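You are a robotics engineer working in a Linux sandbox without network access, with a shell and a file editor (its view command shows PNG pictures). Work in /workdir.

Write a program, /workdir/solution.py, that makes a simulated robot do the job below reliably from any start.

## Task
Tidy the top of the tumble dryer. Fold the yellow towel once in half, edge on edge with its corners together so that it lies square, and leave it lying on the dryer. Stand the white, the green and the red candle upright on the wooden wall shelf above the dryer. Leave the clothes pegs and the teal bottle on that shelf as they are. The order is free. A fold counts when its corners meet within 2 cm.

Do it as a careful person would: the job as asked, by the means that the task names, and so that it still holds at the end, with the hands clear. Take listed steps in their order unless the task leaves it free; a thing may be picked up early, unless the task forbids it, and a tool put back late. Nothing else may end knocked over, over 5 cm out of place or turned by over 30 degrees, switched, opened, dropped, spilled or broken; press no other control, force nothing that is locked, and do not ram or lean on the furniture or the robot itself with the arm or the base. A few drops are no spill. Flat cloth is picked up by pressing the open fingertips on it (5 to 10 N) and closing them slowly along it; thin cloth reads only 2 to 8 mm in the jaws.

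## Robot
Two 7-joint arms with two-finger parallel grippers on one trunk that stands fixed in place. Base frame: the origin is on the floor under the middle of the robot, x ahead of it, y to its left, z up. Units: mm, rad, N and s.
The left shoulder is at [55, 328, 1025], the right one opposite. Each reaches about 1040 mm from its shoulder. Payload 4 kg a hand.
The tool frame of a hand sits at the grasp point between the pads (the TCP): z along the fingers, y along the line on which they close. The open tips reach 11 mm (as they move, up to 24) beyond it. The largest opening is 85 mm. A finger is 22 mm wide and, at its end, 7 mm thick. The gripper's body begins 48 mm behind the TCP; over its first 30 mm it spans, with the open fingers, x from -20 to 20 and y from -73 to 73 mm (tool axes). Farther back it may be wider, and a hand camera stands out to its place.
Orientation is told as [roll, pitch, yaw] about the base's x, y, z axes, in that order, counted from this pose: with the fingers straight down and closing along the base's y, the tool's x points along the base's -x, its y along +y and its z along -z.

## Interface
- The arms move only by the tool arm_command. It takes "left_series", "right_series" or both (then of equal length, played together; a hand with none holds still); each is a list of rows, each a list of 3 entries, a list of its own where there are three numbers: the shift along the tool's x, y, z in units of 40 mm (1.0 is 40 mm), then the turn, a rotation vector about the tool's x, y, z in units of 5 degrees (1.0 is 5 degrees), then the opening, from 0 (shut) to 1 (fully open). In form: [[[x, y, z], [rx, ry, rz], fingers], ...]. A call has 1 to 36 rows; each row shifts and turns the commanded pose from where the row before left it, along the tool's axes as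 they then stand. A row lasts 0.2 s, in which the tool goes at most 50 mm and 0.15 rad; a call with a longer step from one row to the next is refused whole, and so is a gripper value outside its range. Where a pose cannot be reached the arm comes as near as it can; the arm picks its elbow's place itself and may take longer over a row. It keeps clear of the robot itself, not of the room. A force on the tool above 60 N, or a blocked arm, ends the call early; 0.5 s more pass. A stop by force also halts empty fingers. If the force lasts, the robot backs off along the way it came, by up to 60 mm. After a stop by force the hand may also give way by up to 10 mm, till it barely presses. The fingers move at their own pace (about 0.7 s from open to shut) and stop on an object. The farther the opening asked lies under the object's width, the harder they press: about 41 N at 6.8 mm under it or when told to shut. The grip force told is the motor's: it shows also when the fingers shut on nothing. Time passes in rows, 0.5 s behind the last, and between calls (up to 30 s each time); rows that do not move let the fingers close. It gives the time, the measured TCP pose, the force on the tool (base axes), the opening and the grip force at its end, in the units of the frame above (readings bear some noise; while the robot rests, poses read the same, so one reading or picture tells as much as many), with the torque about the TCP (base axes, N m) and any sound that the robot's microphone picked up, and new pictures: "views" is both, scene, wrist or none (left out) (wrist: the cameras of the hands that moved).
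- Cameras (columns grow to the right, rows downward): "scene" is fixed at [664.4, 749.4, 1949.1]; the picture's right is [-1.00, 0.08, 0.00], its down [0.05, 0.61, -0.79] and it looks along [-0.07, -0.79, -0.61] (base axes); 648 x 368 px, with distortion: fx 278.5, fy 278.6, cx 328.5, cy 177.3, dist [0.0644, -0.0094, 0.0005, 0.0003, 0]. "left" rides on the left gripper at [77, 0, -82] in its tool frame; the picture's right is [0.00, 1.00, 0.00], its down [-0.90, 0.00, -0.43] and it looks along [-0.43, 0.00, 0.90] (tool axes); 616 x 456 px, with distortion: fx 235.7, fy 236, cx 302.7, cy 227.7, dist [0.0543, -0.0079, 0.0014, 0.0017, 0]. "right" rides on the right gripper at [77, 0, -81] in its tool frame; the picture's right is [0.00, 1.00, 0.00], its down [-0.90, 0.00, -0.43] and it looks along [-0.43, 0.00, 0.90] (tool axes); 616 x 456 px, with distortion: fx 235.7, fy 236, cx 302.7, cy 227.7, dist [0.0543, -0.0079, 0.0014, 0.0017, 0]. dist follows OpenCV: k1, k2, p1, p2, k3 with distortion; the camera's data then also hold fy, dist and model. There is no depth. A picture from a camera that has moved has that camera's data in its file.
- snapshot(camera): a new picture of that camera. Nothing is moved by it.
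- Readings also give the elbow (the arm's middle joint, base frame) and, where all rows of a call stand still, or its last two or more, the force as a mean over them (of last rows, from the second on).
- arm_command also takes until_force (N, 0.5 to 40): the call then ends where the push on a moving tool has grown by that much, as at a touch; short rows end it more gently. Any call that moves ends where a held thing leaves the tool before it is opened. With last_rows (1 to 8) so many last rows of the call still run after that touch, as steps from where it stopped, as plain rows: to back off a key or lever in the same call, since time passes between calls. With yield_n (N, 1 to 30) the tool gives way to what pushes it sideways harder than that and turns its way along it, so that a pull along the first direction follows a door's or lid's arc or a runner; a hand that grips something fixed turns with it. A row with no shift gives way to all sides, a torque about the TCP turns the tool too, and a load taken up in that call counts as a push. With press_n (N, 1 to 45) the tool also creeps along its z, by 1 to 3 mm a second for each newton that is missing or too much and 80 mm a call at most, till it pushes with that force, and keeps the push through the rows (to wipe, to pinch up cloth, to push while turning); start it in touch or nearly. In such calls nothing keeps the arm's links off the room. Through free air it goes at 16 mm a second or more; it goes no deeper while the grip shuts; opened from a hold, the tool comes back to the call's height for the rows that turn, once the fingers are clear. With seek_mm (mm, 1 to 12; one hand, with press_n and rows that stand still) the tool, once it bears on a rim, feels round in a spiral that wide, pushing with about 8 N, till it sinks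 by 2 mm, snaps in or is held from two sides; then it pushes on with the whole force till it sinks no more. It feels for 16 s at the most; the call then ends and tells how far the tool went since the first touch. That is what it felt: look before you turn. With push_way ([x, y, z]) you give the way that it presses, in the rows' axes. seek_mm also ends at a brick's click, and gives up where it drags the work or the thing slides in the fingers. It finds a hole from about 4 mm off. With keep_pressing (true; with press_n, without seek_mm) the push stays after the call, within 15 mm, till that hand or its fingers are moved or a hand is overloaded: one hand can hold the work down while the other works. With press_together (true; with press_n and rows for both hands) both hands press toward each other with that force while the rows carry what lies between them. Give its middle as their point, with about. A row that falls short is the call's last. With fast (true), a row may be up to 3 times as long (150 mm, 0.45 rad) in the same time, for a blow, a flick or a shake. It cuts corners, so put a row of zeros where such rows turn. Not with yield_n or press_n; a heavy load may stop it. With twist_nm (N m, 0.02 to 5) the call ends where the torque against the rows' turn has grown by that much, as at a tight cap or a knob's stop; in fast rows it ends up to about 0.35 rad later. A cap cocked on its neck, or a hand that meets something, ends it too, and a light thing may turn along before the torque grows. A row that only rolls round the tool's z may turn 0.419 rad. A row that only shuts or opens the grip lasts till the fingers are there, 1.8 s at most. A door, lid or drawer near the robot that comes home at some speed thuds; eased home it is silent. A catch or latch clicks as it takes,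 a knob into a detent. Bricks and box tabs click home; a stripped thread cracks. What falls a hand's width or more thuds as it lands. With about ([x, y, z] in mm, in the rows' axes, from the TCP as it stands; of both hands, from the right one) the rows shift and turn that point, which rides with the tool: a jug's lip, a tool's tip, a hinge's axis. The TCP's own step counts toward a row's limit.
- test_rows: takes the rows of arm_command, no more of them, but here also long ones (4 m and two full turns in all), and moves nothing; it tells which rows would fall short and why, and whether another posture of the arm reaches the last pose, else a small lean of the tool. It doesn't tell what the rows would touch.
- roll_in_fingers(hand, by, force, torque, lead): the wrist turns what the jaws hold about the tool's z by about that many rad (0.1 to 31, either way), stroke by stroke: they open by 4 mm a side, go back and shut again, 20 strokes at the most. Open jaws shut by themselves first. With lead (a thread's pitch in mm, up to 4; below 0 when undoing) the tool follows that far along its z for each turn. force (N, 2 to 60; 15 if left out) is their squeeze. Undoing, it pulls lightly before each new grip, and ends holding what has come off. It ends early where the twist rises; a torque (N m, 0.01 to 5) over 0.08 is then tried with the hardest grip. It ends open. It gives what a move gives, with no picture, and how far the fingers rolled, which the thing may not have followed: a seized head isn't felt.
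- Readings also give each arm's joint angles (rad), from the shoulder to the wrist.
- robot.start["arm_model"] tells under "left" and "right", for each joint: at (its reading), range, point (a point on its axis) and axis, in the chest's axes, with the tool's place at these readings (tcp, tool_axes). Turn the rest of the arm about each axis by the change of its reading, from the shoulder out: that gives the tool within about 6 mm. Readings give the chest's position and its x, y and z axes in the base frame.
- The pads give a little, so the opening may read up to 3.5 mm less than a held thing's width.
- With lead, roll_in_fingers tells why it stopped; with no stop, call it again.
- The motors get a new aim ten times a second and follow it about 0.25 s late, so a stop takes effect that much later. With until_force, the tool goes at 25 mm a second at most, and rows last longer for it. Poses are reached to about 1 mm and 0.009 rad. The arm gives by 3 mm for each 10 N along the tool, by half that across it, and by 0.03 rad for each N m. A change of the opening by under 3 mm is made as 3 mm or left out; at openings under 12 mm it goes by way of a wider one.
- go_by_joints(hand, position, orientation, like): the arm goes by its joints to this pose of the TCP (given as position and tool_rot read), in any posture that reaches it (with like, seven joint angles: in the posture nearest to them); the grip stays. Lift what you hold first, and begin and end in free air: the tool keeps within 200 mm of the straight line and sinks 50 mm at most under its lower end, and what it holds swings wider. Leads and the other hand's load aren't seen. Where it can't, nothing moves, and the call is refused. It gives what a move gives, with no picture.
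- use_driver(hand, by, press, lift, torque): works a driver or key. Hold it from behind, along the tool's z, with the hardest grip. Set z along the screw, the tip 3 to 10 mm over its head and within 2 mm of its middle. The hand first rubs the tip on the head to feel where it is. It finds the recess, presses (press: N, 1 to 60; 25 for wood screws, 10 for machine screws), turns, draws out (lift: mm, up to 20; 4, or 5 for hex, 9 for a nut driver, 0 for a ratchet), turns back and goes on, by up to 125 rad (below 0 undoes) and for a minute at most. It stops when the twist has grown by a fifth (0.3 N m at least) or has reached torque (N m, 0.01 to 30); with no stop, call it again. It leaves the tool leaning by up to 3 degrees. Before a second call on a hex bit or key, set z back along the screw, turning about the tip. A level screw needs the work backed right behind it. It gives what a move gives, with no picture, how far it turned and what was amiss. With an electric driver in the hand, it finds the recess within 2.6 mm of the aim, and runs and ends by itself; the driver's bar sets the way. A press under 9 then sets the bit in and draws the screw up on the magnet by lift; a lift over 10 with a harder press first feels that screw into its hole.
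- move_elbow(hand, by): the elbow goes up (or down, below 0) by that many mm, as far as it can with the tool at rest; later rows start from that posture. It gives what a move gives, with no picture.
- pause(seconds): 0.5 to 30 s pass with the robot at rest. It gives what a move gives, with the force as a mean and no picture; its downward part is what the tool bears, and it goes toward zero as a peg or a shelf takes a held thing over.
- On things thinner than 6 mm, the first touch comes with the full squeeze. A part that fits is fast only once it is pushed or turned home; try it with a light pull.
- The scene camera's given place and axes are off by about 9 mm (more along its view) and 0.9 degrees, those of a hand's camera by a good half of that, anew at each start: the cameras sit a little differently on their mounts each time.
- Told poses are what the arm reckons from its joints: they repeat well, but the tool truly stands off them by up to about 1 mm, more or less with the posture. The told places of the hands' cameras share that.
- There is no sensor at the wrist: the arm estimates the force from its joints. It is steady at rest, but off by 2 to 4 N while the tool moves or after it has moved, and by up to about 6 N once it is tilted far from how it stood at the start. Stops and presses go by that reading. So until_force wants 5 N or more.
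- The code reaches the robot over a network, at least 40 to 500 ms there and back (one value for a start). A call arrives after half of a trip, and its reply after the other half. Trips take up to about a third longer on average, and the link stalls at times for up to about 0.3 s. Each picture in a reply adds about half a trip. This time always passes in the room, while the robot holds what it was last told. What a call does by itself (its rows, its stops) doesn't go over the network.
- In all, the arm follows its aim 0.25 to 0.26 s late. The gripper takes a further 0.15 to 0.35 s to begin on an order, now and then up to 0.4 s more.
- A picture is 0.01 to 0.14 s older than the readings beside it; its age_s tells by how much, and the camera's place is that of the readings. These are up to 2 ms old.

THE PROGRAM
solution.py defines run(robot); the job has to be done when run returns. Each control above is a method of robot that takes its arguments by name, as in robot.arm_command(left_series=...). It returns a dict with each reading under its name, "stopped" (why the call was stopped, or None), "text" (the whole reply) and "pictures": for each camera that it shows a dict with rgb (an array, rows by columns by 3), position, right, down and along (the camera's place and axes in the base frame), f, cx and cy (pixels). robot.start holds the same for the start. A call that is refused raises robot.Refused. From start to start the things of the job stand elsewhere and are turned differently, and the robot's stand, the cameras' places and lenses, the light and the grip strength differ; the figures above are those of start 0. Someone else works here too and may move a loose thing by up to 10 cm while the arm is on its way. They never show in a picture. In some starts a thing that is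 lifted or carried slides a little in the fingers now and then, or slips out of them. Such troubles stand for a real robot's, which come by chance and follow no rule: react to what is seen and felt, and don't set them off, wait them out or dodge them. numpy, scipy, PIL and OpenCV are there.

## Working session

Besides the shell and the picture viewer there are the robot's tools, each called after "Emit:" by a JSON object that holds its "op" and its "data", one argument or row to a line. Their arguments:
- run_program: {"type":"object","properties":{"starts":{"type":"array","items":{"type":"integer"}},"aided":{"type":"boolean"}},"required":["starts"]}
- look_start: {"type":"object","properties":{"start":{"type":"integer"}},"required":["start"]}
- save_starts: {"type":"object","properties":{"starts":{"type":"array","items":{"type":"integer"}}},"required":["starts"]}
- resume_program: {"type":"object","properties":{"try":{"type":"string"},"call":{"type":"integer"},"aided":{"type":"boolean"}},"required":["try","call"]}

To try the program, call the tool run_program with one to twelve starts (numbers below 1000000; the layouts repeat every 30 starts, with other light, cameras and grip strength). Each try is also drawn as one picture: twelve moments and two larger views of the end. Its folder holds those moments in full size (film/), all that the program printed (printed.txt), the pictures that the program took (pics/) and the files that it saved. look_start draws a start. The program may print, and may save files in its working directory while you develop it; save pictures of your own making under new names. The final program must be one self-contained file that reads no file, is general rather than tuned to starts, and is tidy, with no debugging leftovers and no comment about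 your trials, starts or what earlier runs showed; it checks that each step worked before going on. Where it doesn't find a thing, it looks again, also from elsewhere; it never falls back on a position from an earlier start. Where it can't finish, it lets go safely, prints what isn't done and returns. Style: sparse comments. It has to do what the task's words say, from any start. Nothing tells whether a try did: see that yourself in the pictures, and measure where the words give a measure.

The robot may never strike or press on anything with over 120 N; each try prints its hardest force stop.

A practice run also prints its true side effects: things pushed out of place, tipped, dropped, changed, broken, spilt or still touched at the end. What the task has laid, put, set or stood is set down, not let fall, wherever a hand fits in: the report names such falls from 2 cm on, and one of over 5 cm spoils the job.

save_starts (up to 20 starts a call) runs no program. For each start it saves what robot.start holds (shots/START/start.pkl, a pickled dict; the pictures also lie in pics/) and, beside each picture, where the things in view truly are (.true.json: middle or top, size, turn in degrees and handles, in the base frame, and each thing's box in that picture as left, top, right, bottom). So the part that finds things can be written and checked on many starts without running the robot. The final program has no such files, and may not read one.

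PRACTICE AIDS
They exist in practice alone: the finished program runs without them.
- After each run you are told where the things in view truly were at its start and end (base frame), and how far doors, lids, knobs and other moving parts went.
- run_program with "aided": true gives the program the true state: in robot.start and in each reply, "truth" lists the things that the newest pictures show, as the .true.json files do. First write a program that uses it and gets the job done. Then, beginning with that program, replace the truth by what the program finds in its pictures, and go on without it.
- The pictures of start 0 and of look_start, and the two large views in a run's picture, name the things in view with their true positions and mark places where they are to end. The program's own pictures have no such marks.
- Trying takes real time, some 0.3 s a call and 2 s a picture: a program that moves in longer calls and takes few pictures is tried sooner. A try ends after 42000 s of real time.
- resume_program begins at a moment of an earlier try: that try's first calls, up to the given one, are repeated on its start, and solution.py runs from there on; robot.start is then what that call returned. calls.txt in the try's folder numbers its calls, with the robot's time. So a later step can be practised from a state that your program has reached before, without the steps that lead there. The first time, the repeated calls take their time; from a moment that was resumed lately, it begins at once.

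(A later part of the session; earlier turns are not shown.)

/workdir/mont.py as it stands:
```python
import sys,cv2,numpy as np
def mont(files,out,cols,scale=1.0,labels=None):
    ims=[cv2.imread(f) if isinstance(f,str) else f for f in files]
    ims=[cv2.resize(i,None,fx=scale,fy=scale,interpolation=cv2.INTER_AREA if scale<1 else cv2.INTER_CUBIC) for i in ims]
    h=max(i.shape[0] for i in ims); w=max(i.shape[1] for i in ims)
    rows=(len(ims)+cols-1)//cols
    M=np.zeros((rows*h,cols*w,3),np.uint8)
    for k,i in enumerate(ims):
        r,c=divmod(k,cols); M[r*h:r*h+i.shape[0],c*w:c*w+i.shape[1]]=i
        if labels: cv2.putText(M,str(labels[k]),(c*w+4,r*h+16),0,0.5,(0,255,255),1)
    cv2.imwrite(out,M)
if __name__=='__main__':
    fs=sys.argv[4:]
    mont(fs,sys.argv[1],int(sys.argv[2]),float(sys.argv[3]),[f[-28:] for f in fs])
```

View /workdir/v/a.png

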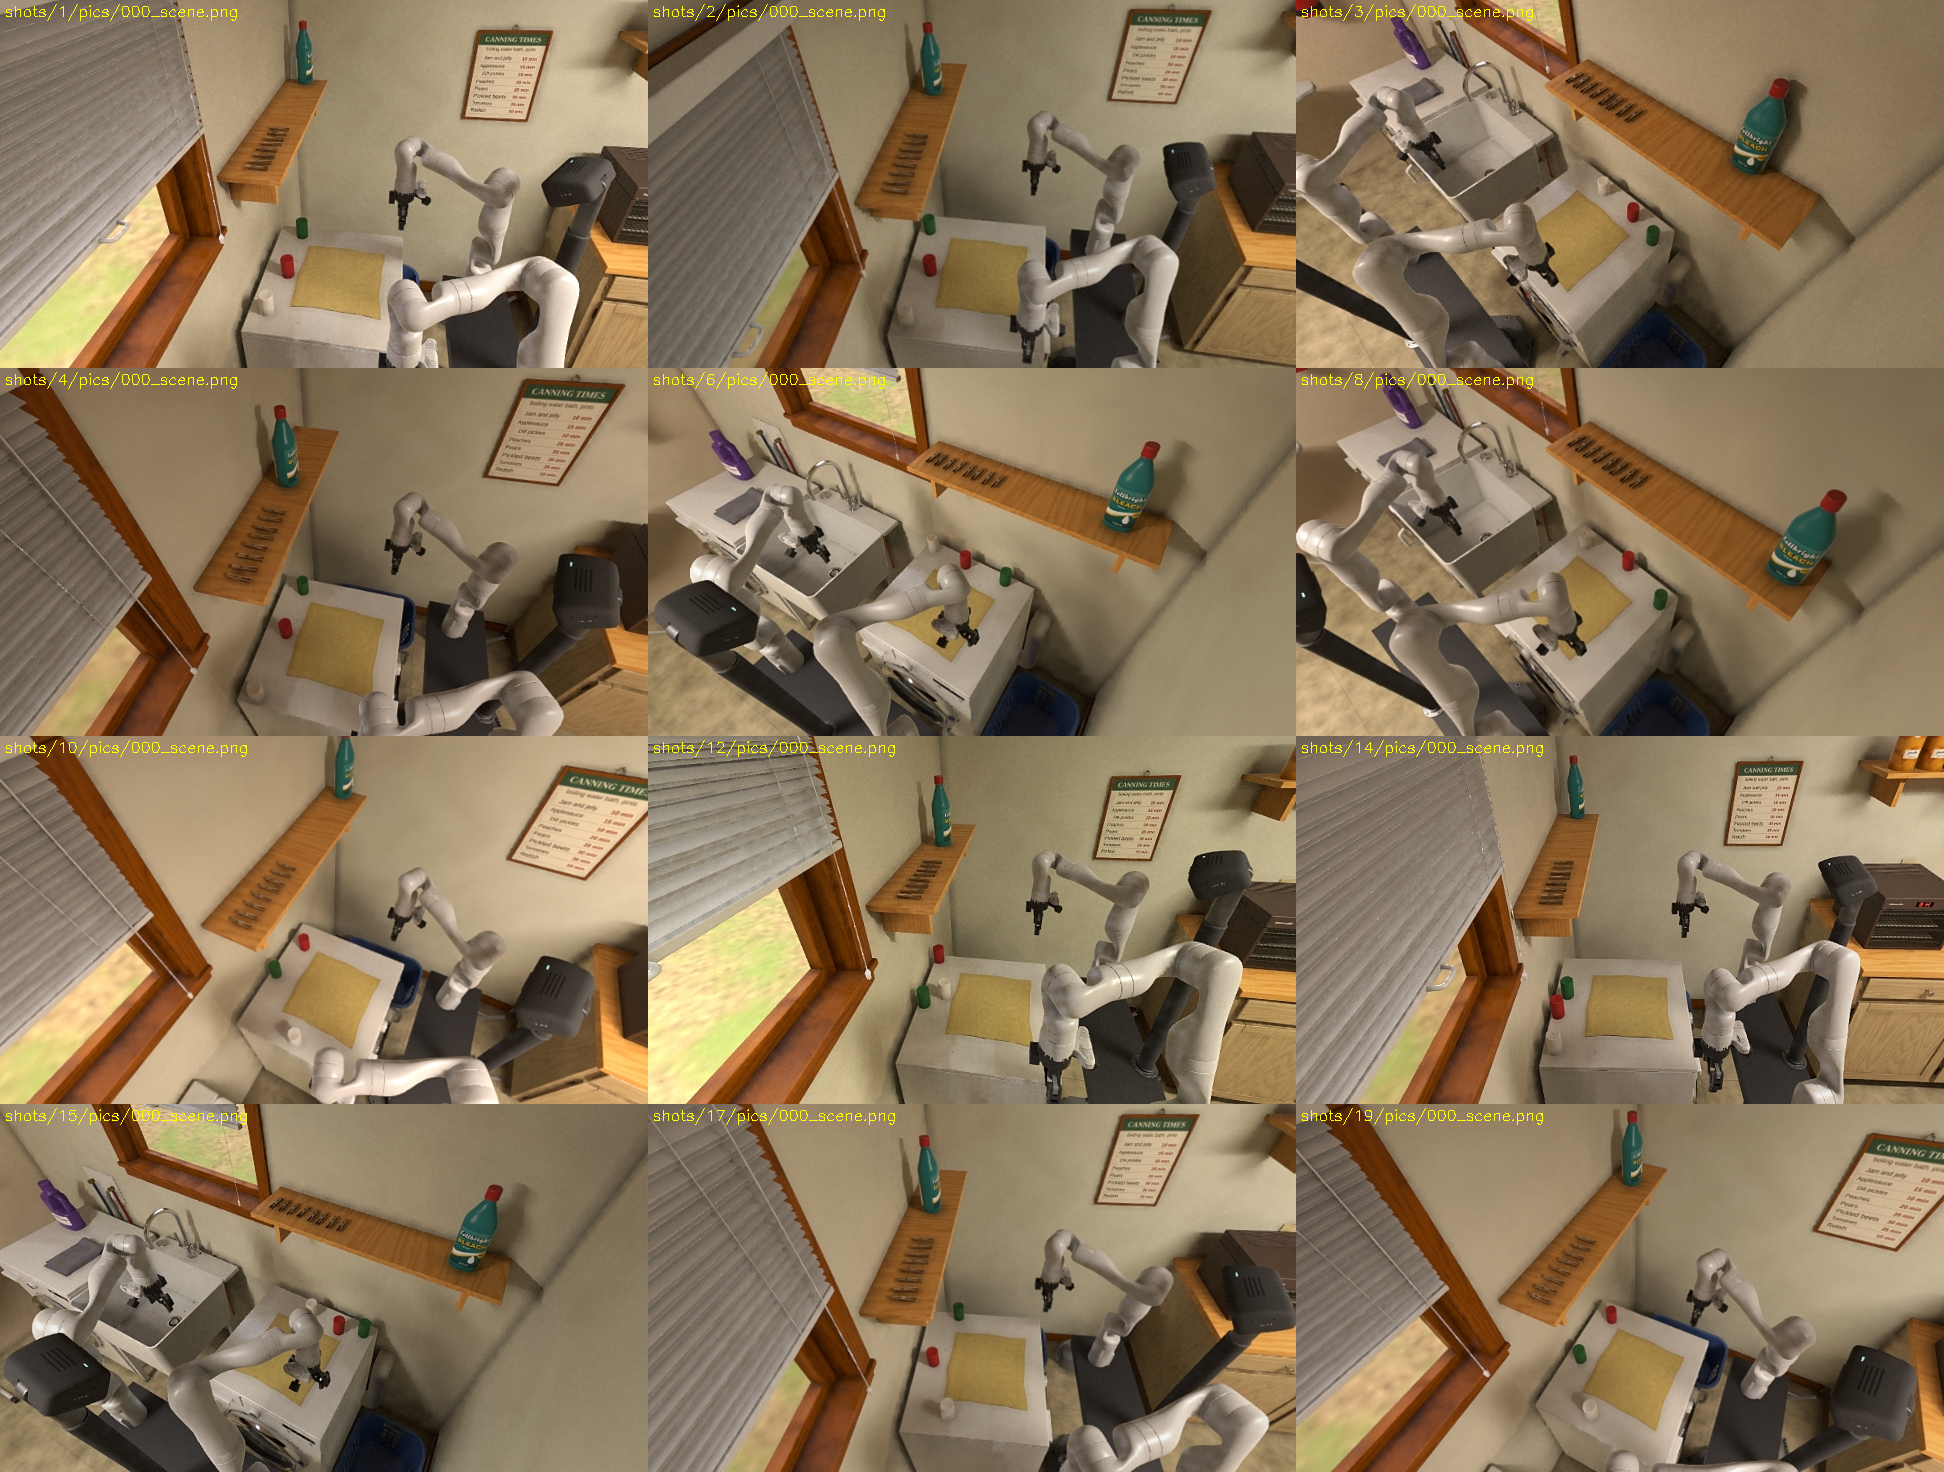

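```bash
cd /workdir; mkdir -p parts; cat > parts/base.py <<'E'
import numpy as np
import cv2
from scipy.spatial.transform import Rotation
from scipy.optimize import least_squares

DOWN = np.diag([-1.0, 1.0, -1.0])
UP = np.array([0.0, 0.0, 1.0])


def unit(v):
    v = np.asarray(v, float)
    return v / np.linalg.norm(v)


def turn(vector):
    return Rotation.from_rotvec(vector).as_matrix()


def turn_of(matrix):
    return Rotation.from_matrix(matrix).as_rotvec()


def from_rpy(rpy):
    return Rotation.from_euler("xyz", rpy).as_matrix() @ DOWN


def to_rpy(axes):
    return Rotation.from_matrix(axes @ DOWN).as_euler("xyz")


def aim(heading, dip, roll=0.0):
    """Tool axes with the fingers along heading, dip below level, and the camera on top (degrees)."""
    h, d = np.radians([heading, dip])
    z = np.array([np.cos(h) * np.cos(d), np.sin(h) * np.cos(d), -np.sin(d)])
    y = np.array([np.sin(h), -np.cos(h), 0.0])
    return np.column_stack([np.cross(y, z), y, z]) @ turn([0, 0, np.radians(roll)])


class Chain:
    """Kinematics of one arm in the base frame."""

    def __init__(self, start, side):
        model = start["arm_model"][side]
        chest = np.array(start["chest axes"], float).T
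        origin = np.array(start["chest position"], float)
        self.at = np.array(model["at"])
        self.limit = np.array(model["range"])
        self.point = np.array(model["point"]) @ chest.T + origin
        self.axis = np.array([unit(chest @ a) for a in model["axis"]])
        self.tcp = chest @ model["tcp"] + origin
        self.axes = Rotation.from_matrix(chest @ np.array(model["tool_axes"]).T).as_matrix()
        self.shoulder = self.point[1]

    def forward(self, q):
        rot, shift = np.eye(3), np.zeros(3)
        points, axes = [], []
        for p, a, step in zip(self.point, self.axis, turn(self.axis * (q - self.at)[:, None])):
            points.append(rot @ p + shift)
            axes.append(rot @ a)
            shift = shift + rot @ (p - step @ p)
            rot = rot @ step
        return rot @ self.tcp + shift, rot @ self.axes, np.array(points), np.array(axes)

    def solve(self, pos, rot, seed, margin=0.12):
        """Joint angles near seed for a tool pose, or None."""
        q = np.array(seed, float)
        for step in range(60):
            p, r, points, axes = self.forward(q)
            err = np.r_[(pos - p) / 300, turn_of(rot @ r.T)]
            if np.abs(err).max() < 2e-3 and step > 3:
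                return q
            jac = np.vstack([np.cross(axes, p - points).T / 300, axes.T])
            inv = jac.T @ np.linalg.inv(jac @ jac.T + 2e-3 * np.eye(6))
            move = inv @ err + (0.3 if step < 20 else 0) * (np.eye(7) - inv @ jac) @ (seed - q)
            q = q + move * min(1.0, 0.4 / np.abs(move).max())
            q = np.clip(q, self.limit[:, 0] + margin, self.limit[:, 1] - margin)
        return None
E
cat > kin_test.py <<'E'
import pickle,time
exec(open('parts/base.py').read())
np.set_printoptions(precision=2,suppress=True,linewidth=200)
st=pickle.load(open('shots/0/start.pkl','rb'))
for side in ['left','right']:
    c=Chain(st,side)
    p,r,pts,ax=c.forward(np.zeros(7)); print(side,p,to_rpy(r)); print(pts); print(ax)
c=Chain(st,'right')
for seed in ([0,0.5,0,1.5,0,-0.3,0],):
  for k in range(-3,4):
    s=np.array(seed,float); s[0]=k
    p,r,pts,ax=c.forward(s); print(s,p,r[:,2],r[:,0],pts[3])
E
python3 kin_test.py
```

```text
left [  60.1   328.65 2069.18] [ 3.14 -0.    0.  ]
[[  60.1   329.9   896.2 ]
 [  60.12  335.22 1024.6 ]
 [  60.13  341.68 1235.03]
 [  60.19  335.28 1445.36]
 [  60.22  328.96 1653.73]
 [  60.18  328.75 1759.68]
 [  60.15  328.6  1927.08]]
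[[ 0.  0. -1.]
 [-0.  1.  0.]
 [ 0.  0.  1.]
 [-0.  1. -0.]
 [-0.  0.  1.]
 [-0.  1. -0.]
 [-0.  0.  1.]]
right [  60.18 -328.89 2069.26] [-3.14  0.    0.  ]
[[  60.1  -330.1   896.2 ]
 [  60.15 -335.51 1024.6 ]
 [  60.1  -341.87 1235.  ]
 [  60.13 -335.45 1445.41]
 [  60.12 -329.1  1653.83]
 [  60.13 -328.91 1759.76]
 [  60.13 -328.82 1927.26]]
[[ 0.  0.  1.]
 [-0.  1.  0.]
 [ 0. -0. -1.]
 [-0.  1. -0.]
 [ 0.  0. -1.]
 [-0.  1.  0.]
 [-0.  0. -1.]]
[-3.   0.5  0.   1.5  0.  -0.3  0. ] [-726.29 -443.54 1223.16] [-0.98 -0.14 -0.13] [-0.13 -0.02  0.99] [-140.41 -353.3  1393.91]
[-2.   0.5  0.   1.5  0.  -0.3  0. ] [ -269.33 -1053.11  1223.16] [-0.41 -0.9  -0.13] [-0.05 -0.12  0.99] [ -28.72 -511.36 1393.91]
[-1.   0.5  0.   1.5  0.  -0.3  0. ] [ 490.5  -997.95 1223.16] [ 0.54 -0.83 -0.13] [ 0.07 -0.11  0.99] [ 164.63 -502.77 1393.91]
[ 0.   0.5  0.   1.5  0.  -0.3  0. ] [ 854.62 -328.77 1223.16] [ 0.99  0.   -0.13] [0.13 0.   0.99] [ 261.88 -335.43 1393.91]
[ 1.   0.5  0.   1.5  0.  -0.3  0. ] [ 488.27  339.19 1223.16] [ 0.54  0.83 -0.13] [0.07 0.11 0.99] [ 173.61 -163.19 1393.91]
[ 2.   0.5  0.   1.5  0.  -0.3  0. ] [-271.75  391.81 1223.16] [-0.41  0.9  -0.13] [-0.05  0.12  0.99] [ -19.02 -144.41 1393.91]
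[ 3.   0.5  0.   1.5  0.  -0.3  0. ] [-726.66 -219.29 1223.16] [-0.98  0.14 -0.13] [-0.13  0.02  0.99] [-138.91 -296.35 1393.91]
```

```bash
cd /workdir; python3 mont.py v/a.png 3 0.8 $(for s in 1 2 12 14 24 26; do echo shots/$s/pics/000_right.png; done)
```

```text
(no output)
```

View /workdir/v/a.png

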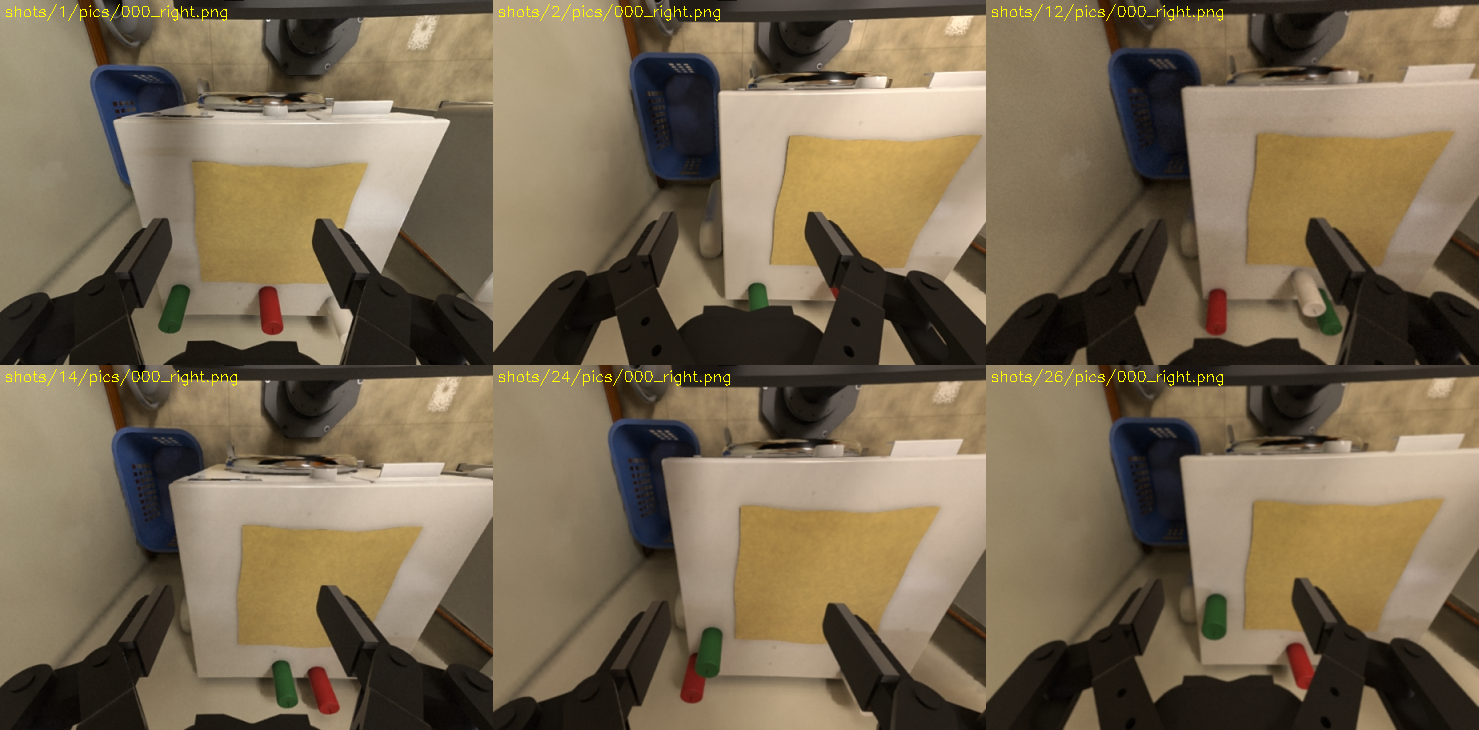

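```bash
cd /workdir; cat > parts/exp_common.py <<'E'
import time, pickle
np.set_printoptions(precision=2, suppress=True, linewidth=200)
class X:
    def __init__(s, robot):
        s.r=robot; s.last=robot.start; s.n=0
        s.chain={k:Chain(robot.start,k) for k in ('left','right')} if 'arm_model' in robot.start else None
        s.grip={'left':1.0,'right':1.0}
    def pose(s,k): return np.array(s.last[k+'_position']), from_rpy(s.last[k+'_tool_rot'])
    def q(s,k): return np.array(s.last[k+'_joint angles'])
    def show(s,tag,ks=('left','right')):
        l=s.last
        for k in ks: print(tag,k,'t',l['time_s'],l[k+'_position'],l[k+'_tool_rot'],'F',l[k+'_contact_force'],'w',l[k+'_gripper_width'],l[k+'_grip_force'],'q',l[k+'_joint angles'],l['stopped'])
    def joints(s,k,p,R,seed):
        q=s.chain[k].solve(np.array(p,float),R,np.array(seed,float))
        print('want',q)
        try:
            s.last=s.r.go_by_joints(hand=k,position=[float(v) for v in p],orientation=[float(v) for v in to_rpy(R)],like=[float(v) for v in q])
        except s.r.Refused as e: print('REFUSED',e)
        s.show('joints',[k])
    def rows(s,k,way,step=30,astep=0.1):
        p,R=s.pose(k); out=[]
        for P,Q,g,n in way:
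            P=p if P is None else np.array(P,float); Q=R if Q is None else Q
            if g is not None: g0=s.grip[k]; s.grip[k]=g
            else: g0=g=s.grip[k]
            w=turn_of(R.T@Q)
            n=n or max(1,int(np.ceil(max(np.linalg.norm(P-p)/step,np.linalg.norm(w)/astep))))
            d=(P-p)/n
            for i in range(n):
                out.append([(R.T@d/40).tolist(),(np.degrees(w/n)/5).tolist(),float(g0+(g-g0)*(i+1)/n)]); R=R@turn(w/n)
            p=P
        return out
    def move(s,tag,step=30,**kw):
        a={}
        for k in ('left','right'):
            if k in kw: a[k+'_series']=s.rows(k,kw.pop(k),step)
        if len(a)==2:
            n=max(len(v) for v in a.values())
            for v in a.values():
                while len(v)<n: v.append([[0,0,0],[0,0,0],v[-1][2]])
        s.last=s.r.arm_command(**a,**kw); s.show(tag,[k[:-7] for k in a]); return s.last
    def snap(s,c):
        r=s.r.snapshot(camera=c); return r
E
cat > exp1.py <<'E'
def run(robot):
    x=X(robot)
    t=time.time()
    x.joints('right',[450,-200,1150],aim(10,35),[0,0,0,2,0,0,0]); print(x.last['text'])
    r=x.snap('right'); print(r['text']); print(r.keys()); x.snap('scene')
    x.joints('right',[600,-300,1560],aim(0,5),[0,0,0,1.2,0,0.5,0])
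    x.snap('right'); x.snap('scene')
    x.joints('right',[600,-300,1000],aim(10,15),[0,0.5,0,2.2,0,-1,0])
    x.snap('right'); x.snap('scene')
    x.move('m',right=[([660,-310,1000],None,None,0)]); print(x.last['text'])
    print(robot.test_rows(right_series=x.rows('right',[([600,-300,1000],None,None,1),([600,-300,1550],None,None,5)])))
    x.move('up',right=[([600,-300,1000],None,None,0),([600,-300,1550],None,None,0)])
    x.snap('scene')
    print(time.time()-t)
E
cat parts/base.py parts/exp_common.py exp1.py > solution.py
```

```text
(no output)
```

Emit:
{"op": "run_program", "data": {
  "starts": [0],
  "aided": true
}}

```text
start 0: the program crashed; ended at 12 s after 6 calls; force stops 0; side effects: none; picture: runs/003_start0/film.png
truly, at the start (base frame, mm): face towel middle [550.0, -71.0, 853.0], its own corners [[376.0, 109.0, 853.0], [374.0, -235.0, 853.0], [715.0, -243.0, 853.0], [717.0, 100.0, 853.0]], 100% lying open; tumble dryer top top [585.0, -70.0, 850.0], turned -90.0 degrees; pillar candle middle [662.0, 170.0, 894.0], turned 3.0 degrees; laundry shelf top [800.0, -290.0, 1450.0], turned -90.0 degrees; pillar candle middle [745.0, -310.0, 894.0], turned 77.0 degrees; pillar candle middle [780.0, -23.0, 894.0], turned -134.0 degrees; tumble dryer start button middle [294.0, -325.0, 760.0], slid to -0.0 (shut 0.0, open 2.0); tumble dryer power button middle [294.0, -220.0, 760.0], slid to -0.0 (shut 0.0, open 2.0); tumble dryer water tank middle [368.0, 118.0, 768.0], slid to 0.0 (shut 0.0, open 200.0)
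truly, at the end (base frame, mm): face towel middle [550.0, -71.0, 853.0], its own corners [[376.0, 109.0, 853.0], [374.0, -235.0, 853.0], [715.0, -243.0, 853.0], [717.0, 100.0, 853.0]], 100% lying open; tumble dryer top top [585.0, -70.0, 850.0], turned -90.0 degrees; pillar candle middle [662.0, 170.0, 894.0], turned 3.0 degrees; laundry shelf top [800.0, -290.0, 1450.0], turned -90.0 degrees; pillar candle middle [745.0, -310.0, 894.0], turned 77.0 degrees; pillar candle middle [780.0, -23.0, 894.0], turned -134.0 degrees; clothes peg middle [790.0, -188.0, 1455.0], turned -1.0 degrees; clothes peg middle [788.0, -149.0, 1455.0], turned 3.0 degrees; clothes peg middle [789.0, -106.0, 1455.0], turned 0.0 degrees; clothes peg middle [787.0, -71.0, 1455.0], turned 4.0 degrees; clothes peg middle [792.0, -30.0, 1455.0], turned -4.0 degrees; bleach bottle middle [800.0, -614.0, 1581.0], turned -90.0 degrees; clothes peg middle [789.0, 11.0, 1455.0], turned 1.0 degrees; lid middle [800.0, -614.0, 1702.0], turned -90.0 degrees; clothes peg middle [790.0, 51.0, 1455.0], turned 5.0 degrees; tumble dryer water tank middle [368.0, 118.0, 768.0], slid to 0.0 (shut 0.0, open 200.0)
truly, parts that move: tumble dryer start button slides from 0 (shut) to 2 (open) mm: -0 at the start, -0 to -0 on the way, -0 at the end; tumble dryer power button slides from 0 (shut) to 2 (open) mm: -0 at the start, -0 to -0 on the way, -0 at the end; tumble dryer water tank slides from 0 (shut) to 200 (open) mm: 0 at the start, 0 to 0 on the way, 0 at the end; tumble dryer program dial turns from 0 (shut) to 315 (open) degrees: -0 at the start, -0 to -0 on the way, -0 at the end
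want [-0.1  -0.36 -0.4   2.2   0.01  0.33 -0.18]
joints right t 7.8 [450.2, -200.3, 1149.9] [-0.002, 0.961, -2.97] F [2.3, -0.6, 0.5] w 85.1 0.1 q [-0.094, -0.361, -0.398, 2.197, 0.024, 0.325, -0.197] None
time_s: 7.8
left_position: [373.6, 335.5, 1129.4]
left_tool_rot: [0.0, 0.0, 0.0]
left_contact_force: [-0.6, -0.6, -0.7]
left_ft_torque: [0.19, -0.13, -0.04]
left_gripper_width: 85.1
left_grip_force: 0.1
left_joint angles: [-1.861, -0.255, -1.456, 1.567, -0.255, 1.604, -2.742]
left_elbow: [82.0, 219.1, 1430.0]
right_position: [450.2, -200.3, 1149.9]
right_tool_rot: [-0.002, 0.961, -2.97]
right_contact_force: [2.3, -0.6, 0.5]
right_ft_torque: [-0.06, -0.06, 0.03]
right_gripper_width: 85.1
right_grip_force: 0.1
right_joint angles: [-0.094, -0.361, -0.398, 2.197, 0.024, 0.325, -0.197]
right_elbow: [-90.9, -321.9, 1418.1]
chest position: [0.1, -0.1, 1024.6]
chest axes: [[1.0, 0.0, 0.0], [0.0, 1.0, 0.0], [0.0, 0.0, 1.0]]
taken
dict_keys(['stopped', 'text', 'taken', 'truth', 'pictures'])
want [ 0.   -0.11 -0.1   1.2   0.18  0.57 -0.17]
joints right t 11.6 [600.4, -299.9, 1559.5] [0.017, 1.482, -3.122] F [4.0, 0.7, 0.4] w 85.1 0.0 q [-0.023, -0.106, -0.117, 1.199, 0.168, 0.574, -0.161] None
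want None
Traceback (most recent call last):
  File "solution.py", line 128, in run
    x.joints('right',[600,-300,1000],aim(10,15),[0,0.5,0,2.2,0,-1,0])
    ~~~~~~~~^^^^^^^^^^^^^^^^^^^^^^^^^^^^^^^^^^^^^^^^^^^^^^^^^^^^^^^^^
  File "solution.py", line 94, in joints
    s.last=s.r.go_by_joints(hand=k,position=[float(v) for v in p],orientation=[float(v) for v in to_rpy(R)],like=[float(v) for v in q])
                                                                                                                                    ^
TypeError: 'NoneType' object is not iterable
```

```bash
cd /workdir; ls runs/003_start0 runs/003_start0/*/ | head -60; cat runs/003_start0/calls.txt | cut -c1-200; python3 mont.py v/a.png 2 1 runs/003_start0/pics/00[1-9]*.png
```

```text
runs/003_start0:
calls.txt
film
film.png
pics
printed.txt
solution.py

runs/003_start0/film/:
00_0s.png
01_0s.png
02_8s.png
03_8s.png
04_8s.png
05_8s.png
06_8s.png
07_12s.png
08_12s.png
09_12s.png
10_12s.png
11_12s.png

runs/003_start0/pics/:
000_left.json
000_left.png
000_right.json
000_right.png
000_scene.json
000_scene.png
003_right.json
003_right.png
004_scene.json
004_scene.png
006_right.json
006_right.png
007_scene.json
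007_scene.png
1 7.8 s go_by_joints
2 8.0 s snapshot
3 8.2 s snapshot
4 11.6 s go_by_joints
5 11.8 s snapshot
6 12.0 s snapshot
```

View /workdir/v/a.png

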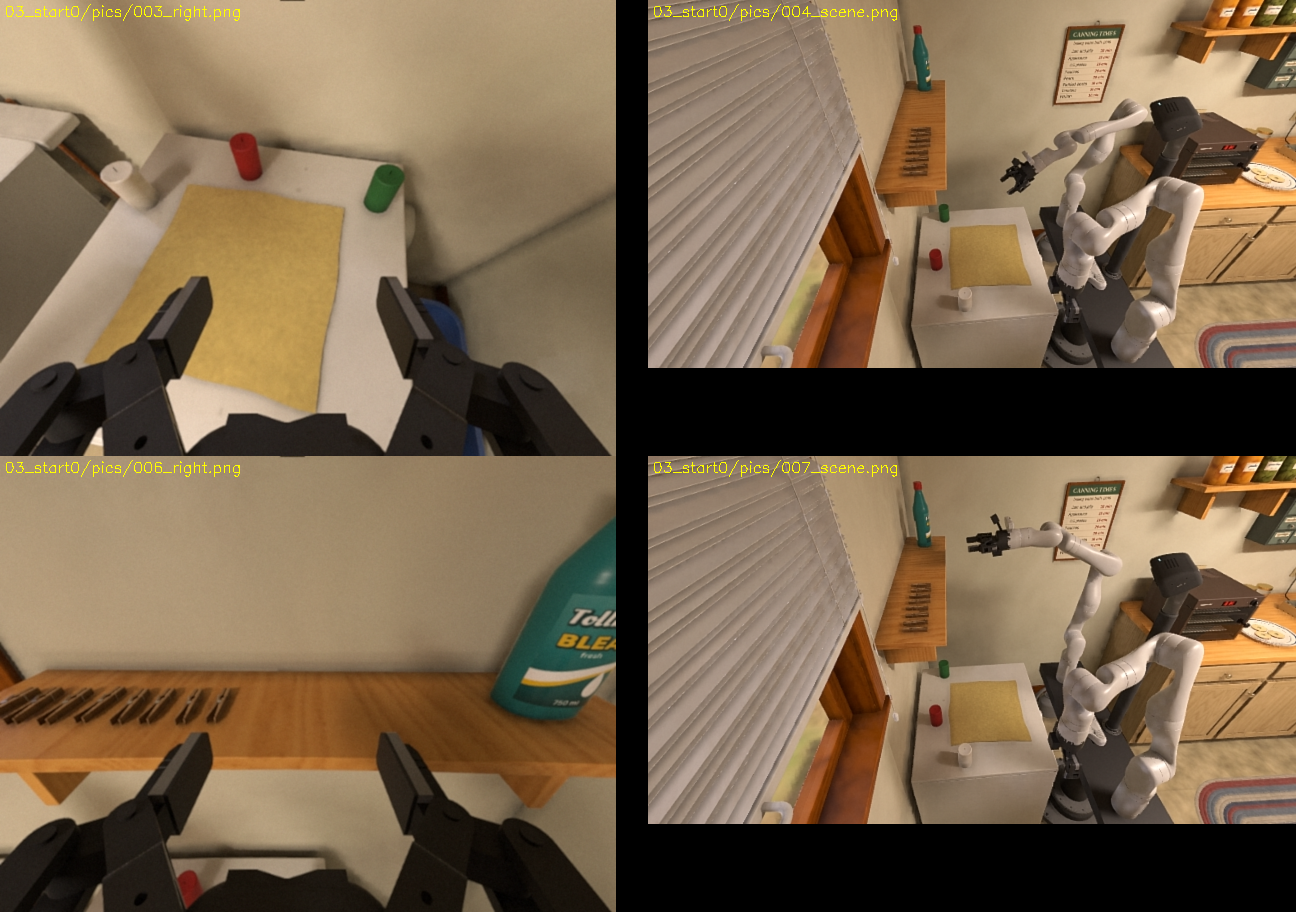

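```bash
cd /workdir; cat > exp2.py <<'E'
def towel(r):
    for t in r.get('truth',[]):
        if t['name']=='face towel': return t
def run(robot):
    x=X(robot)
    t0=time.time()
    c=np.array(towel(robot.start)['own_corners']); print(c)
    L=c[0]+[13,-27,0]; R=c[1]+[13,27,0]
    z=lambda p,h: np.array([p[0],p[1],850+h])
    x.move('above',left=[(z(L,120),DOWN,0.5,12)],right=[(z(R,120),DOWN,0.5,12)],views='wrist')
    x.move('down',left=[(z(L,32),DOWN,0.5,6)],right=[(z(R,32),DOWN,0.5,6)])
    x.move('press',left=[(None,None,0.5,8)],right=[(None,None,0.5,8)],press_n=7,views='wrist')
    x.move('pinch',left=[(None,None,0.0,15),(None,None,0,4)],right=[(None,None,0.0,15),(None,None,0,4)],press_n=7,views='wrist')
    print(towel(x.last))
    x.move('lift',left=[(z(L,70)+[10,0,0],DOWN,0,6)],right=[(z(R,70)+[10,0,0],DOWN,0,6)],views='both')
    print(towel(x.last))
    x.move('arc',left=[(z(L,140)+[70,0,0],DOWN,0,6),(z(L,160)+[160,0,0],DOWN,0,6)],right=[(z(R,140)+[70,0,0],DOWN,0,6),(z(R,160)+[160,0,0],DOWN,0,6)],views='both')
    print(towel(x.last))
    x.move('arc',left=[(z(L,120)+[250,0,0],DOWN,0,6),(z(L,45)+[310,0,0],DOWN,0,8)],right=[(z(R,120)+[250,0,0],DOWN,0,6),(z(R,45)+[310,0,0],DOWN,0,8)],views='both')
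    print(towel(x.last))
    x.move('open',left=[(None,None,0.5,6)],right=[(None,None,0.5,6)],views='wrist')
    print(towel(x.last))
    x.move('up',left=[(z(L,150)+[250,0,0],DOWN,None,8)],right=[(z(R,150)+[250,0,0],DOWN,None,8)],views='both')
    print(towel(x.last))
    print(time.time()-t0)
E
cat parts/base.py parts/exp_common.py exp2.py > solution.py
```

```text
(no output)
```

Emit:
{"op": "run_program", "data": {
  "starts": [2],
  "aided": true
}}

```text
start 2: the program ran to its end; ended at 27 s after 9 calls; force stops 0; side effects: none; picture: runs/004_start2/film.png
truly, at the start (base frame, mm): face towel middle [550.0, -71.0, 853.0], its own corners [[376.0, 109.0, 853.0], [374.0, -235.0, 853.0], [715.0, -243.0, 853.0], [717.0, 100.0, 853.0]], 100% lying open; tumble dryer top top [585.0, -70.0, 850.0], turned -90.0 degrees; pillar candle middle [810.0, 165.0, 894.0], turned -126.0 degrees; laundry shelf top [800.0, -290.0, 1450.0], turned -90.0 degrees; pillar candle middle [819.0, -275.0, 894.0], turned 24.0 degrees; pillar candle middle [769.0, -59.0, 894.0], turned 117.0 degrees; tumble dryer start button middle [294.0, -325.0, 760.0], slid to -0.0 (shut 0.0, open 2.0); tumble dryer power button middle [294.0, -220.0, 760.0], slid to -0.0 (shut 0.0, open 2.0); tumble dryer water tank middle [368.0, 118.0, 768.0], slid to 0.0 (shut 0.0, open 200.0)
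truly, at the end (base frame, mm): face towel middle [550.0, -71.0, 853.0], its own corners [[376.0, 109.0, 853.0], [374.0, -235.0, 853.0], [715.0, -243.0, 853.0], [717.0, 100.0, 853.0]], 100% lying open; tumble dryer top top [585.0, -70.0, 850.0], turned -90.0 degrees; pillar candle middle [810.0, 165.0, 894.0], turned -126.0 degrees; laundry shelf top [800.0, -290.0, 1450.0], turned -90.0 degrees; pillar candle middle [819.0, -275.0, 894.0], turned 24.0 degrees; pillar candle middle [769.0, -59.0, 894.0], turned 117.0 degrees; tumble dryer water tank middle [368.0, 118.0, 768.0], slid to 0.0 (shut 0.0, open 200.0); tumble dryer program dial middle [286.0, -65.0, 776.0], turned to -0.0 degrees (shut 0.0, open 315.0)
truly, parts that move: tumble dryer start button slides from 0 (shut) to 2 (open) mm: -0 at the start, -0 to -0 on the way, -0 at the end; tumble dryer power button slides from 0 (shut) to 2 (open) mm: -0 at the start, -0 to -0 on the way, -0 at the end; tumble dryer water tank slides from 0 (shut) to 200 (open) mm: 0 at the start, 0 to 0 on the way, 0 at the end; tumble dryer program dial turns from 0 (shut) to 315 (open) degrees: -0 at the start, -0 to -0 on the way, -0 at the end
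.0, 853.0]], 'lies_open': 1.0}
arc left t 18.0 [549.3, 82.0, 1010.4] [0.0, -0.001, 0.003] F [-1.3, 0.2, 1.9] w 0.0 22.9 q [-2.173, -0.902, -1.763, 1.11, -0.894, 1.71, -3.019] None
arc right t 18.0 [546.9, -208.2, 1009.8] [0.0, -0.002, -0.003] F [1.7, 0.1, -0.4] w 0.0 23.4 q [-2.307, -0.78, -1.829, 1.307, -0.749, 1.581, -2.773] None
{'name': 'face towel', 'centre': [550.0, -71.0, 853.0], 'corners': [[717.0, 100.0, 853.0], [376.0, 109.0, 853.0], [374.0, -235.0, 853.0], [715.0, -243.0, 853.0]], 'top_z': 854.0, 'own_corners': [[376.0, 109.0, 853.0], [374.0, -235.0, 853.0], [715.0, -243.0, 853.0], [717.0, 100.0, 853.0]], 'lies_open': 1.0}
arc left t 21.0 [652.3, 80.9, 950.5] [0.003, 0.002, -0.014] F [0.1, 0.1, 2.4] w 0.0 24.0 q [-2.433, -1.236, -1.41, 0.726, -1.456, 1.927, -3.063] None
arc right t 21.0 [659.2, -207.2, 941.3] [0.003, 0.003, 0.003] F [2.0, -1.4, -0.2] w 0.0 23.9 q [-2.58, -1.012, -1.974, 0.944, -0.899, 1.616, -2.859] None
{'name': 'face towel', 'centre': [550.0, -71.0, 853.0], 'corners': [[717.0, 100.0, 853.0], [376.0, 109.0, 853.0], [374.0, -235.0, 853.0], [715.0, -243.0, 853.0]], 'top_z': 854.0, 'own_corners': [[376.0, 109.0, 853.0], [374.0, -235.0, 853.0], [715.0, -243.0, 853.0], [717.0, 100.0, 853.0]], 'lies_open': 1.0}
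open left t 24.8 [652.2, 81.0, 950.4] [0.003, 0.002, -0.014] F [0.1, 0.1, 2.4] w 42.7 0.0 q [-2.433, -1.236, -1.41, 0.728, -1.456, 1.925, -3.061] None
open right t 24.8 [659.1, -207.1, 941.8] [0.003, 0.003, 0.003] F [2.2, -1.2, -0.2] w 42.7 0.0 q [-2.578, -1.011, -1.974, 0.946, -0.899, 1.616, -2.857] None
{'name': 'face towel', 'centre': [550.0, -71.0, 853.0], 'corners': [[717.0, 100.0, 853.0], [376.0, 109.0, 853.0], [374.0, -235.0, 853.0], [715.0, -243.0, 853.0]], 'top_z': 854.0, 'own_corners': [[376.0, 109.0, 853.0], [374.0, -235.0, 853.0], [715.0, -243.0, 853.0], [717.0, 100.0, 853.0]], 'lies_open': 1.0}
up left t 26.9 [641.4, 83.4, 981.2] [-0.005, -0.005, -0.007] F [-0.2, 0.8, 1.8] w 42.7 0.1 q [-2.436, -1.257, -1.189, 0.74, -1.637, 2.053, -3.056] None
up right t 26.9 [643.0, -208.1, 985.9] [0.003, 0.002, 0.003] F [0.9, 1.1, 0.4] w 42.7 0.0 q [-2.562, -0.946, -1.944, 0.934, -0.867, 1.684, -2.864] None
{'name': 'face towel', 'centre': [550.0, -71.0, 853.0], 'corners': [[717.0, 100.0, 853.0], [376.0, 109.0, 853.0], [374.0, -235.0, 853.0], [715.0, -243.0, 853.0]], 'top_z': 854.0, 'own_corners': [[376.0, 109.0, 853.0], [374.0, -235.0, 853.0], [715.0, -243.0, 853.0], [717.0, 100.0, 853.0]], 'lies_open': 1.0}
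38.270049810409546
```

```bash
cd /workdir; grep -v "^{" runs/004_start2/printed.txt | head -16 | cut -c1-170; ls runs/004_start2/pics/*.png; python3 mont.py v/a.png 2 1 $(ls runs/004_start2/pics/*right.png | sed -n 2,5p)
```

```text
[[ 376.  109.  853.]
 [ 374. -235.  853.]
 [ 715. -243.  853.]
 [ 717.  100.  853.]]
above left t 3.9 [388.0, 94.6, 976.5] [0.002, 0.002, 0.0] F [-1.3, 1.1, 1.7] w 42.7 0.2 q [-1.691, -0.724, -1.632, 1.712, -0.731, 1.428, -2.972] None
above right t 3.9 [386.4, -208.0, 969.6] [0.0, 0.002, 0.005] F [0.1, 0.2, 0.3] w 42.7 0.0 q [-1.82, -0.616, -1.58, 1.888, -0.641, 1.309, -2.707] None
down left t 6.0 [389.0, 87.4, 922.6] [0.002, 0.004, 0.0] F [-1.8, -0.5, 1.4] w 42.7 0.0 q [-1.763, -0.686, -1.868, 1.794, -0.702, 1.215, -3.037] None
down right t 6.0 [386.1, -208.6, 911.2] [0.0, 0.0, -0.002] F [0.8, -1.0, 2.8] w 42.7 0.1 q [-1.901, -0.661, -1.712, 2.0, -0.73, 1.152, -2.644] None
press left t 8.3 [389.1, 86.7, 912.6] [0.0, 0.002, 0.0] F [-1.3, -0.5, 1.6] w 42.7 0.0 q [-1.768, -0.702, -1.878, 1.81, -0.723, 1.194, -3.019] None
press right t 8.3 [387.0, -208.5, 905.4] [0.0, -0.002, -0.003] F [0.5, -1.4, 3.7] w 42.7 0.0 q [-1.908, -0.672, -1.723, 2.011, -0.745, 1.138, -2.632] None
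pinch left t 13.1 [391.4, 86.6, 898.1] [-0.031, -0.01, 0.014] F [-2.3, 0.6, 1.3] w 0.0 23.9 q [-1.784, -0.712, -1.887, 1.855, -0.784, 1.145, -2.974] stopped in row 19 (ri
pinch right t 13.1 [388.4, -206.0, 895.0] [0.026, -0.009, -0.005] F [1.9, -0.4, 1.9] w 0.0 23.4 q [-1.936, -0.677, -1.749, 2.033, -0.791, 1.114, -2.594] stopped in row 19
lift left t 14.6 [393.2, 85.6, 902.0] [-0.016, -0.007, 0.011] F [-1.0, -0.3, 2.0] w 0.0 23.5 q [-1.794, -0.696, -1.918, 1.831, -0.74, 1.143, -3.018] stopped in row 3 (lef
lift right t 14.6 [391.5, -207.5, 901.2] [0.012, -0.009, -0.005] F [1.7, -1.6, 2.1] w 0.0 23.5 q [-1.927, -0.681, -1.731, 2.012, -0.771, 1.133, -2.609] stopped in row 3 (
arc left t 18.0 [549.3, 82.0, 1010.4] [0.0, -0.001, 0.003] F [-1.3, 0.2, 1.9] w 0.0 22.9 q [-2.173, -0.902, -1.763, 1.11, -0.894, 1.71, -3.019] None
arc right t 18.0 [546.9, -208.2, 1009.8] [0.0, -0.002, -0.003] F [1.7, 0.1, -0.4] w 0.0 23.4 q [-2.307, -0.78, -1.829, 1.307, -0.749, 1.581, -2.773] None
runs/004_start2/pics/000_left.png
runs/004_start2/pics/000_right.png
runs/004_start2/pics/000_scene.png
runs/004_start2/pics/001_left.png
runs/004_start2/pics/001_right.png
runs/004_start2/pics/004_left.png
runs/004_start2/pics/004_right.png
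runs/004_start2/pics/005_left.png
runs/004_start2/pics/005_right.png
runs/004_start2/pics/007_left.png
runs/004_start2/pics/007_right.png
runs/004_start2/pics/007_scene.png
runs/004_start2/pics/008_left.png
runs/004_start2/pics/008_right.png
runs/004_start2/pics/008_scene.png
runs/004_start2/pics/009_left.png
runs/004_start2/pics/009_right.png
runs/004_start2/pics/009_scene.png
runs/004_start2/pics/010_left.png
runs/004_start2/pics/010_right.png
runs/004_start2/pics/011_left.png
runs/004_start2/pics/011_right.png
runs/004_start2/pics/011_scene.png
```

View /workdir/v/a.png

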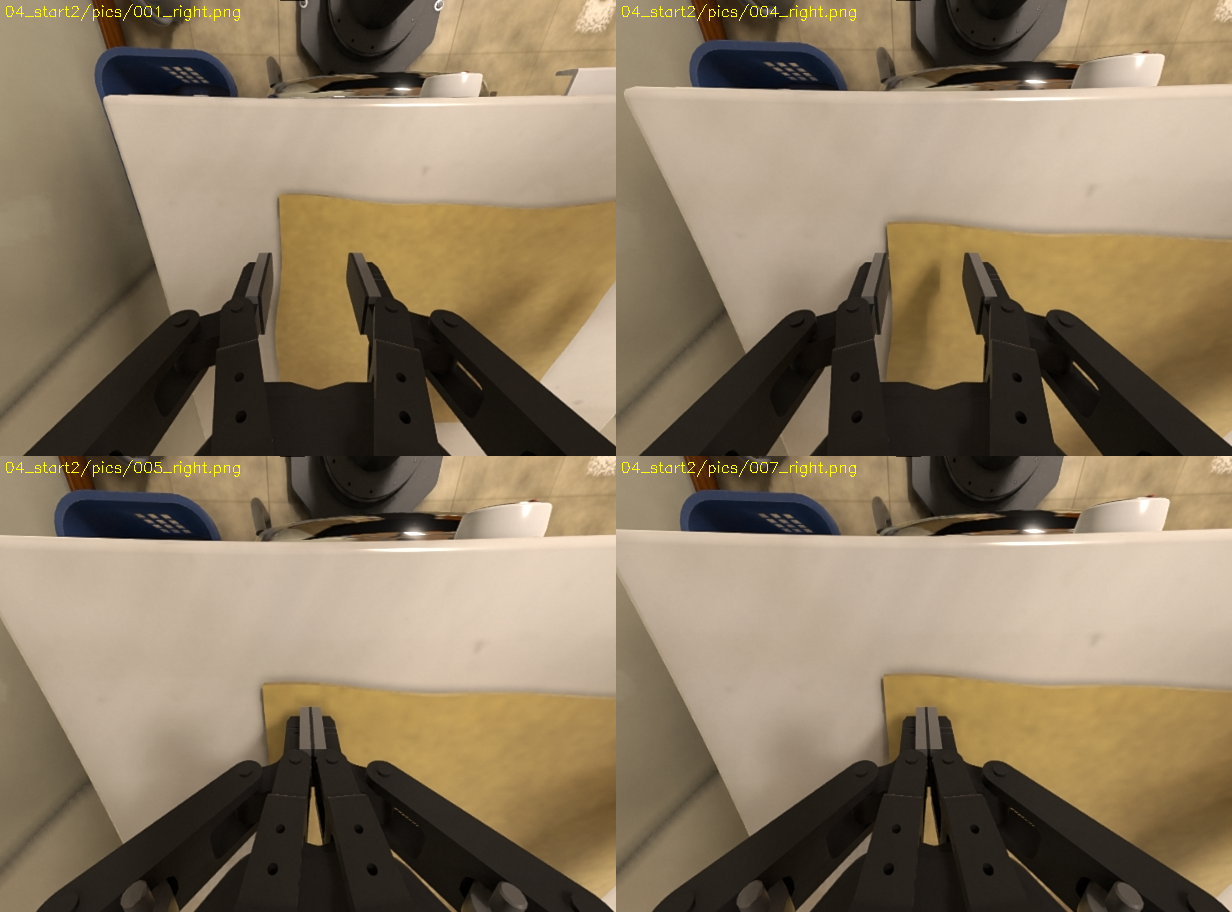

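```bash
cd /workdir; grep -E "^(pinch|lift)" runs/004_start2/printed.txt | cut -c140-600
```

```text
, -2.974] stopped in row 19 (right hand): the arm was blocked (forearm on the other arm); the commanded pose is now the measured one
.114, -2.594] stopped in row 19 (right hand): the arm was blocked (forearm on the other arm); the commanded pose is now the measured one
, -3.018] stopped in row 3 (left hand): the arm was blocked (arm near the other arm); the commanded pose is now the measured one
133, -2.609] stopped in row 3 (left hand): the arm was blocked (arm near the other arm); the commanded pose is now the measured one
```

```bash
cd /workdir; cat > exp2.py <<'E'
def towel(r):
    for t in r.get('truth',[]):
        if t['name']=='face towel': return t
def tw(r):
    t=towel(r); print('   towel',t and (t['own_corners'],t['top_z'],t['lies_open']))
def run(robot):
    x=X(robot)
    t0=time.time()
    c=np.array(towel(robot.start)['own_corners']); print(c)
    L=c[0]+[13,-27,0]; R=c[1]+[13,27,0]
    z=lambda p,h: np.array([p[0],p[1],850+h])
    D=aim(0,90)
    x.joints('right',z(R,150),D,[0,0.2,0,1.8,0,1.1,0])
    x.joints('left',z(L,150),D,[0,0.2,0,1.8,0,1.1,0])
    x.move('down',left=[(z(L,32),D,0.5,8)],right=[(z(R,32),D,0.5,8)],views='both')
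    x.move('press',left=[(None,None,0.5,8)],right=[(None,None,0.5,8)],press_n=7,views='wrist')
    x.move('pinch',left=[(None,None,0.0,15),(None,None,0,4)],right=[(None,None,0.0,15),(None,None,0,4)],press_n=7,views='wrist')
    tw(x.last)
    x.move('lift',left=[(z(L,70)+[10,0,0],D,0,6)],right=[(z(R,70)+[10,0,0],D,0,6)],views='both')
    tw(x.last)
    D=aim(0,75)
    x.move('arc',left=[(z(L,140)+[70,0,0],D,0,6),(z(L,160)+[160,0,0],D,0,6)],right=[(z(R,140)+[70,0,0],D,0,6),(z(R,160)+[160,0,0],D,0,6)],views='both')
    tw(x.last)
    D=aim(0,50)
    x.move('arc',left=[(z(L,120)+[250,0,0],D,0,6),(z(L,40)+[300,0,0],D,0,8)],right=[(z(R,120)+[250,0,0],D,0,6),(z(R,40)+[300,0,0],D,0,8)],views='both')
    tw(x.last)
    x.move('open',left=[(None,None,0.5,6)],right=[(None,None,0.5,6)],views='wrist')
    tw(x.last)
    x.move('up',left=[(z(L,150)+[250,0,0],D,None,8)],right=[(z(R,150)+[250,0,0],D,None,8)],views='both')
    tw(x.last)
    print(time.time()-t0)
E
cat parts/base.py parts/exp_common.py exp2.py > solution.py
```

```text
(no output)
```

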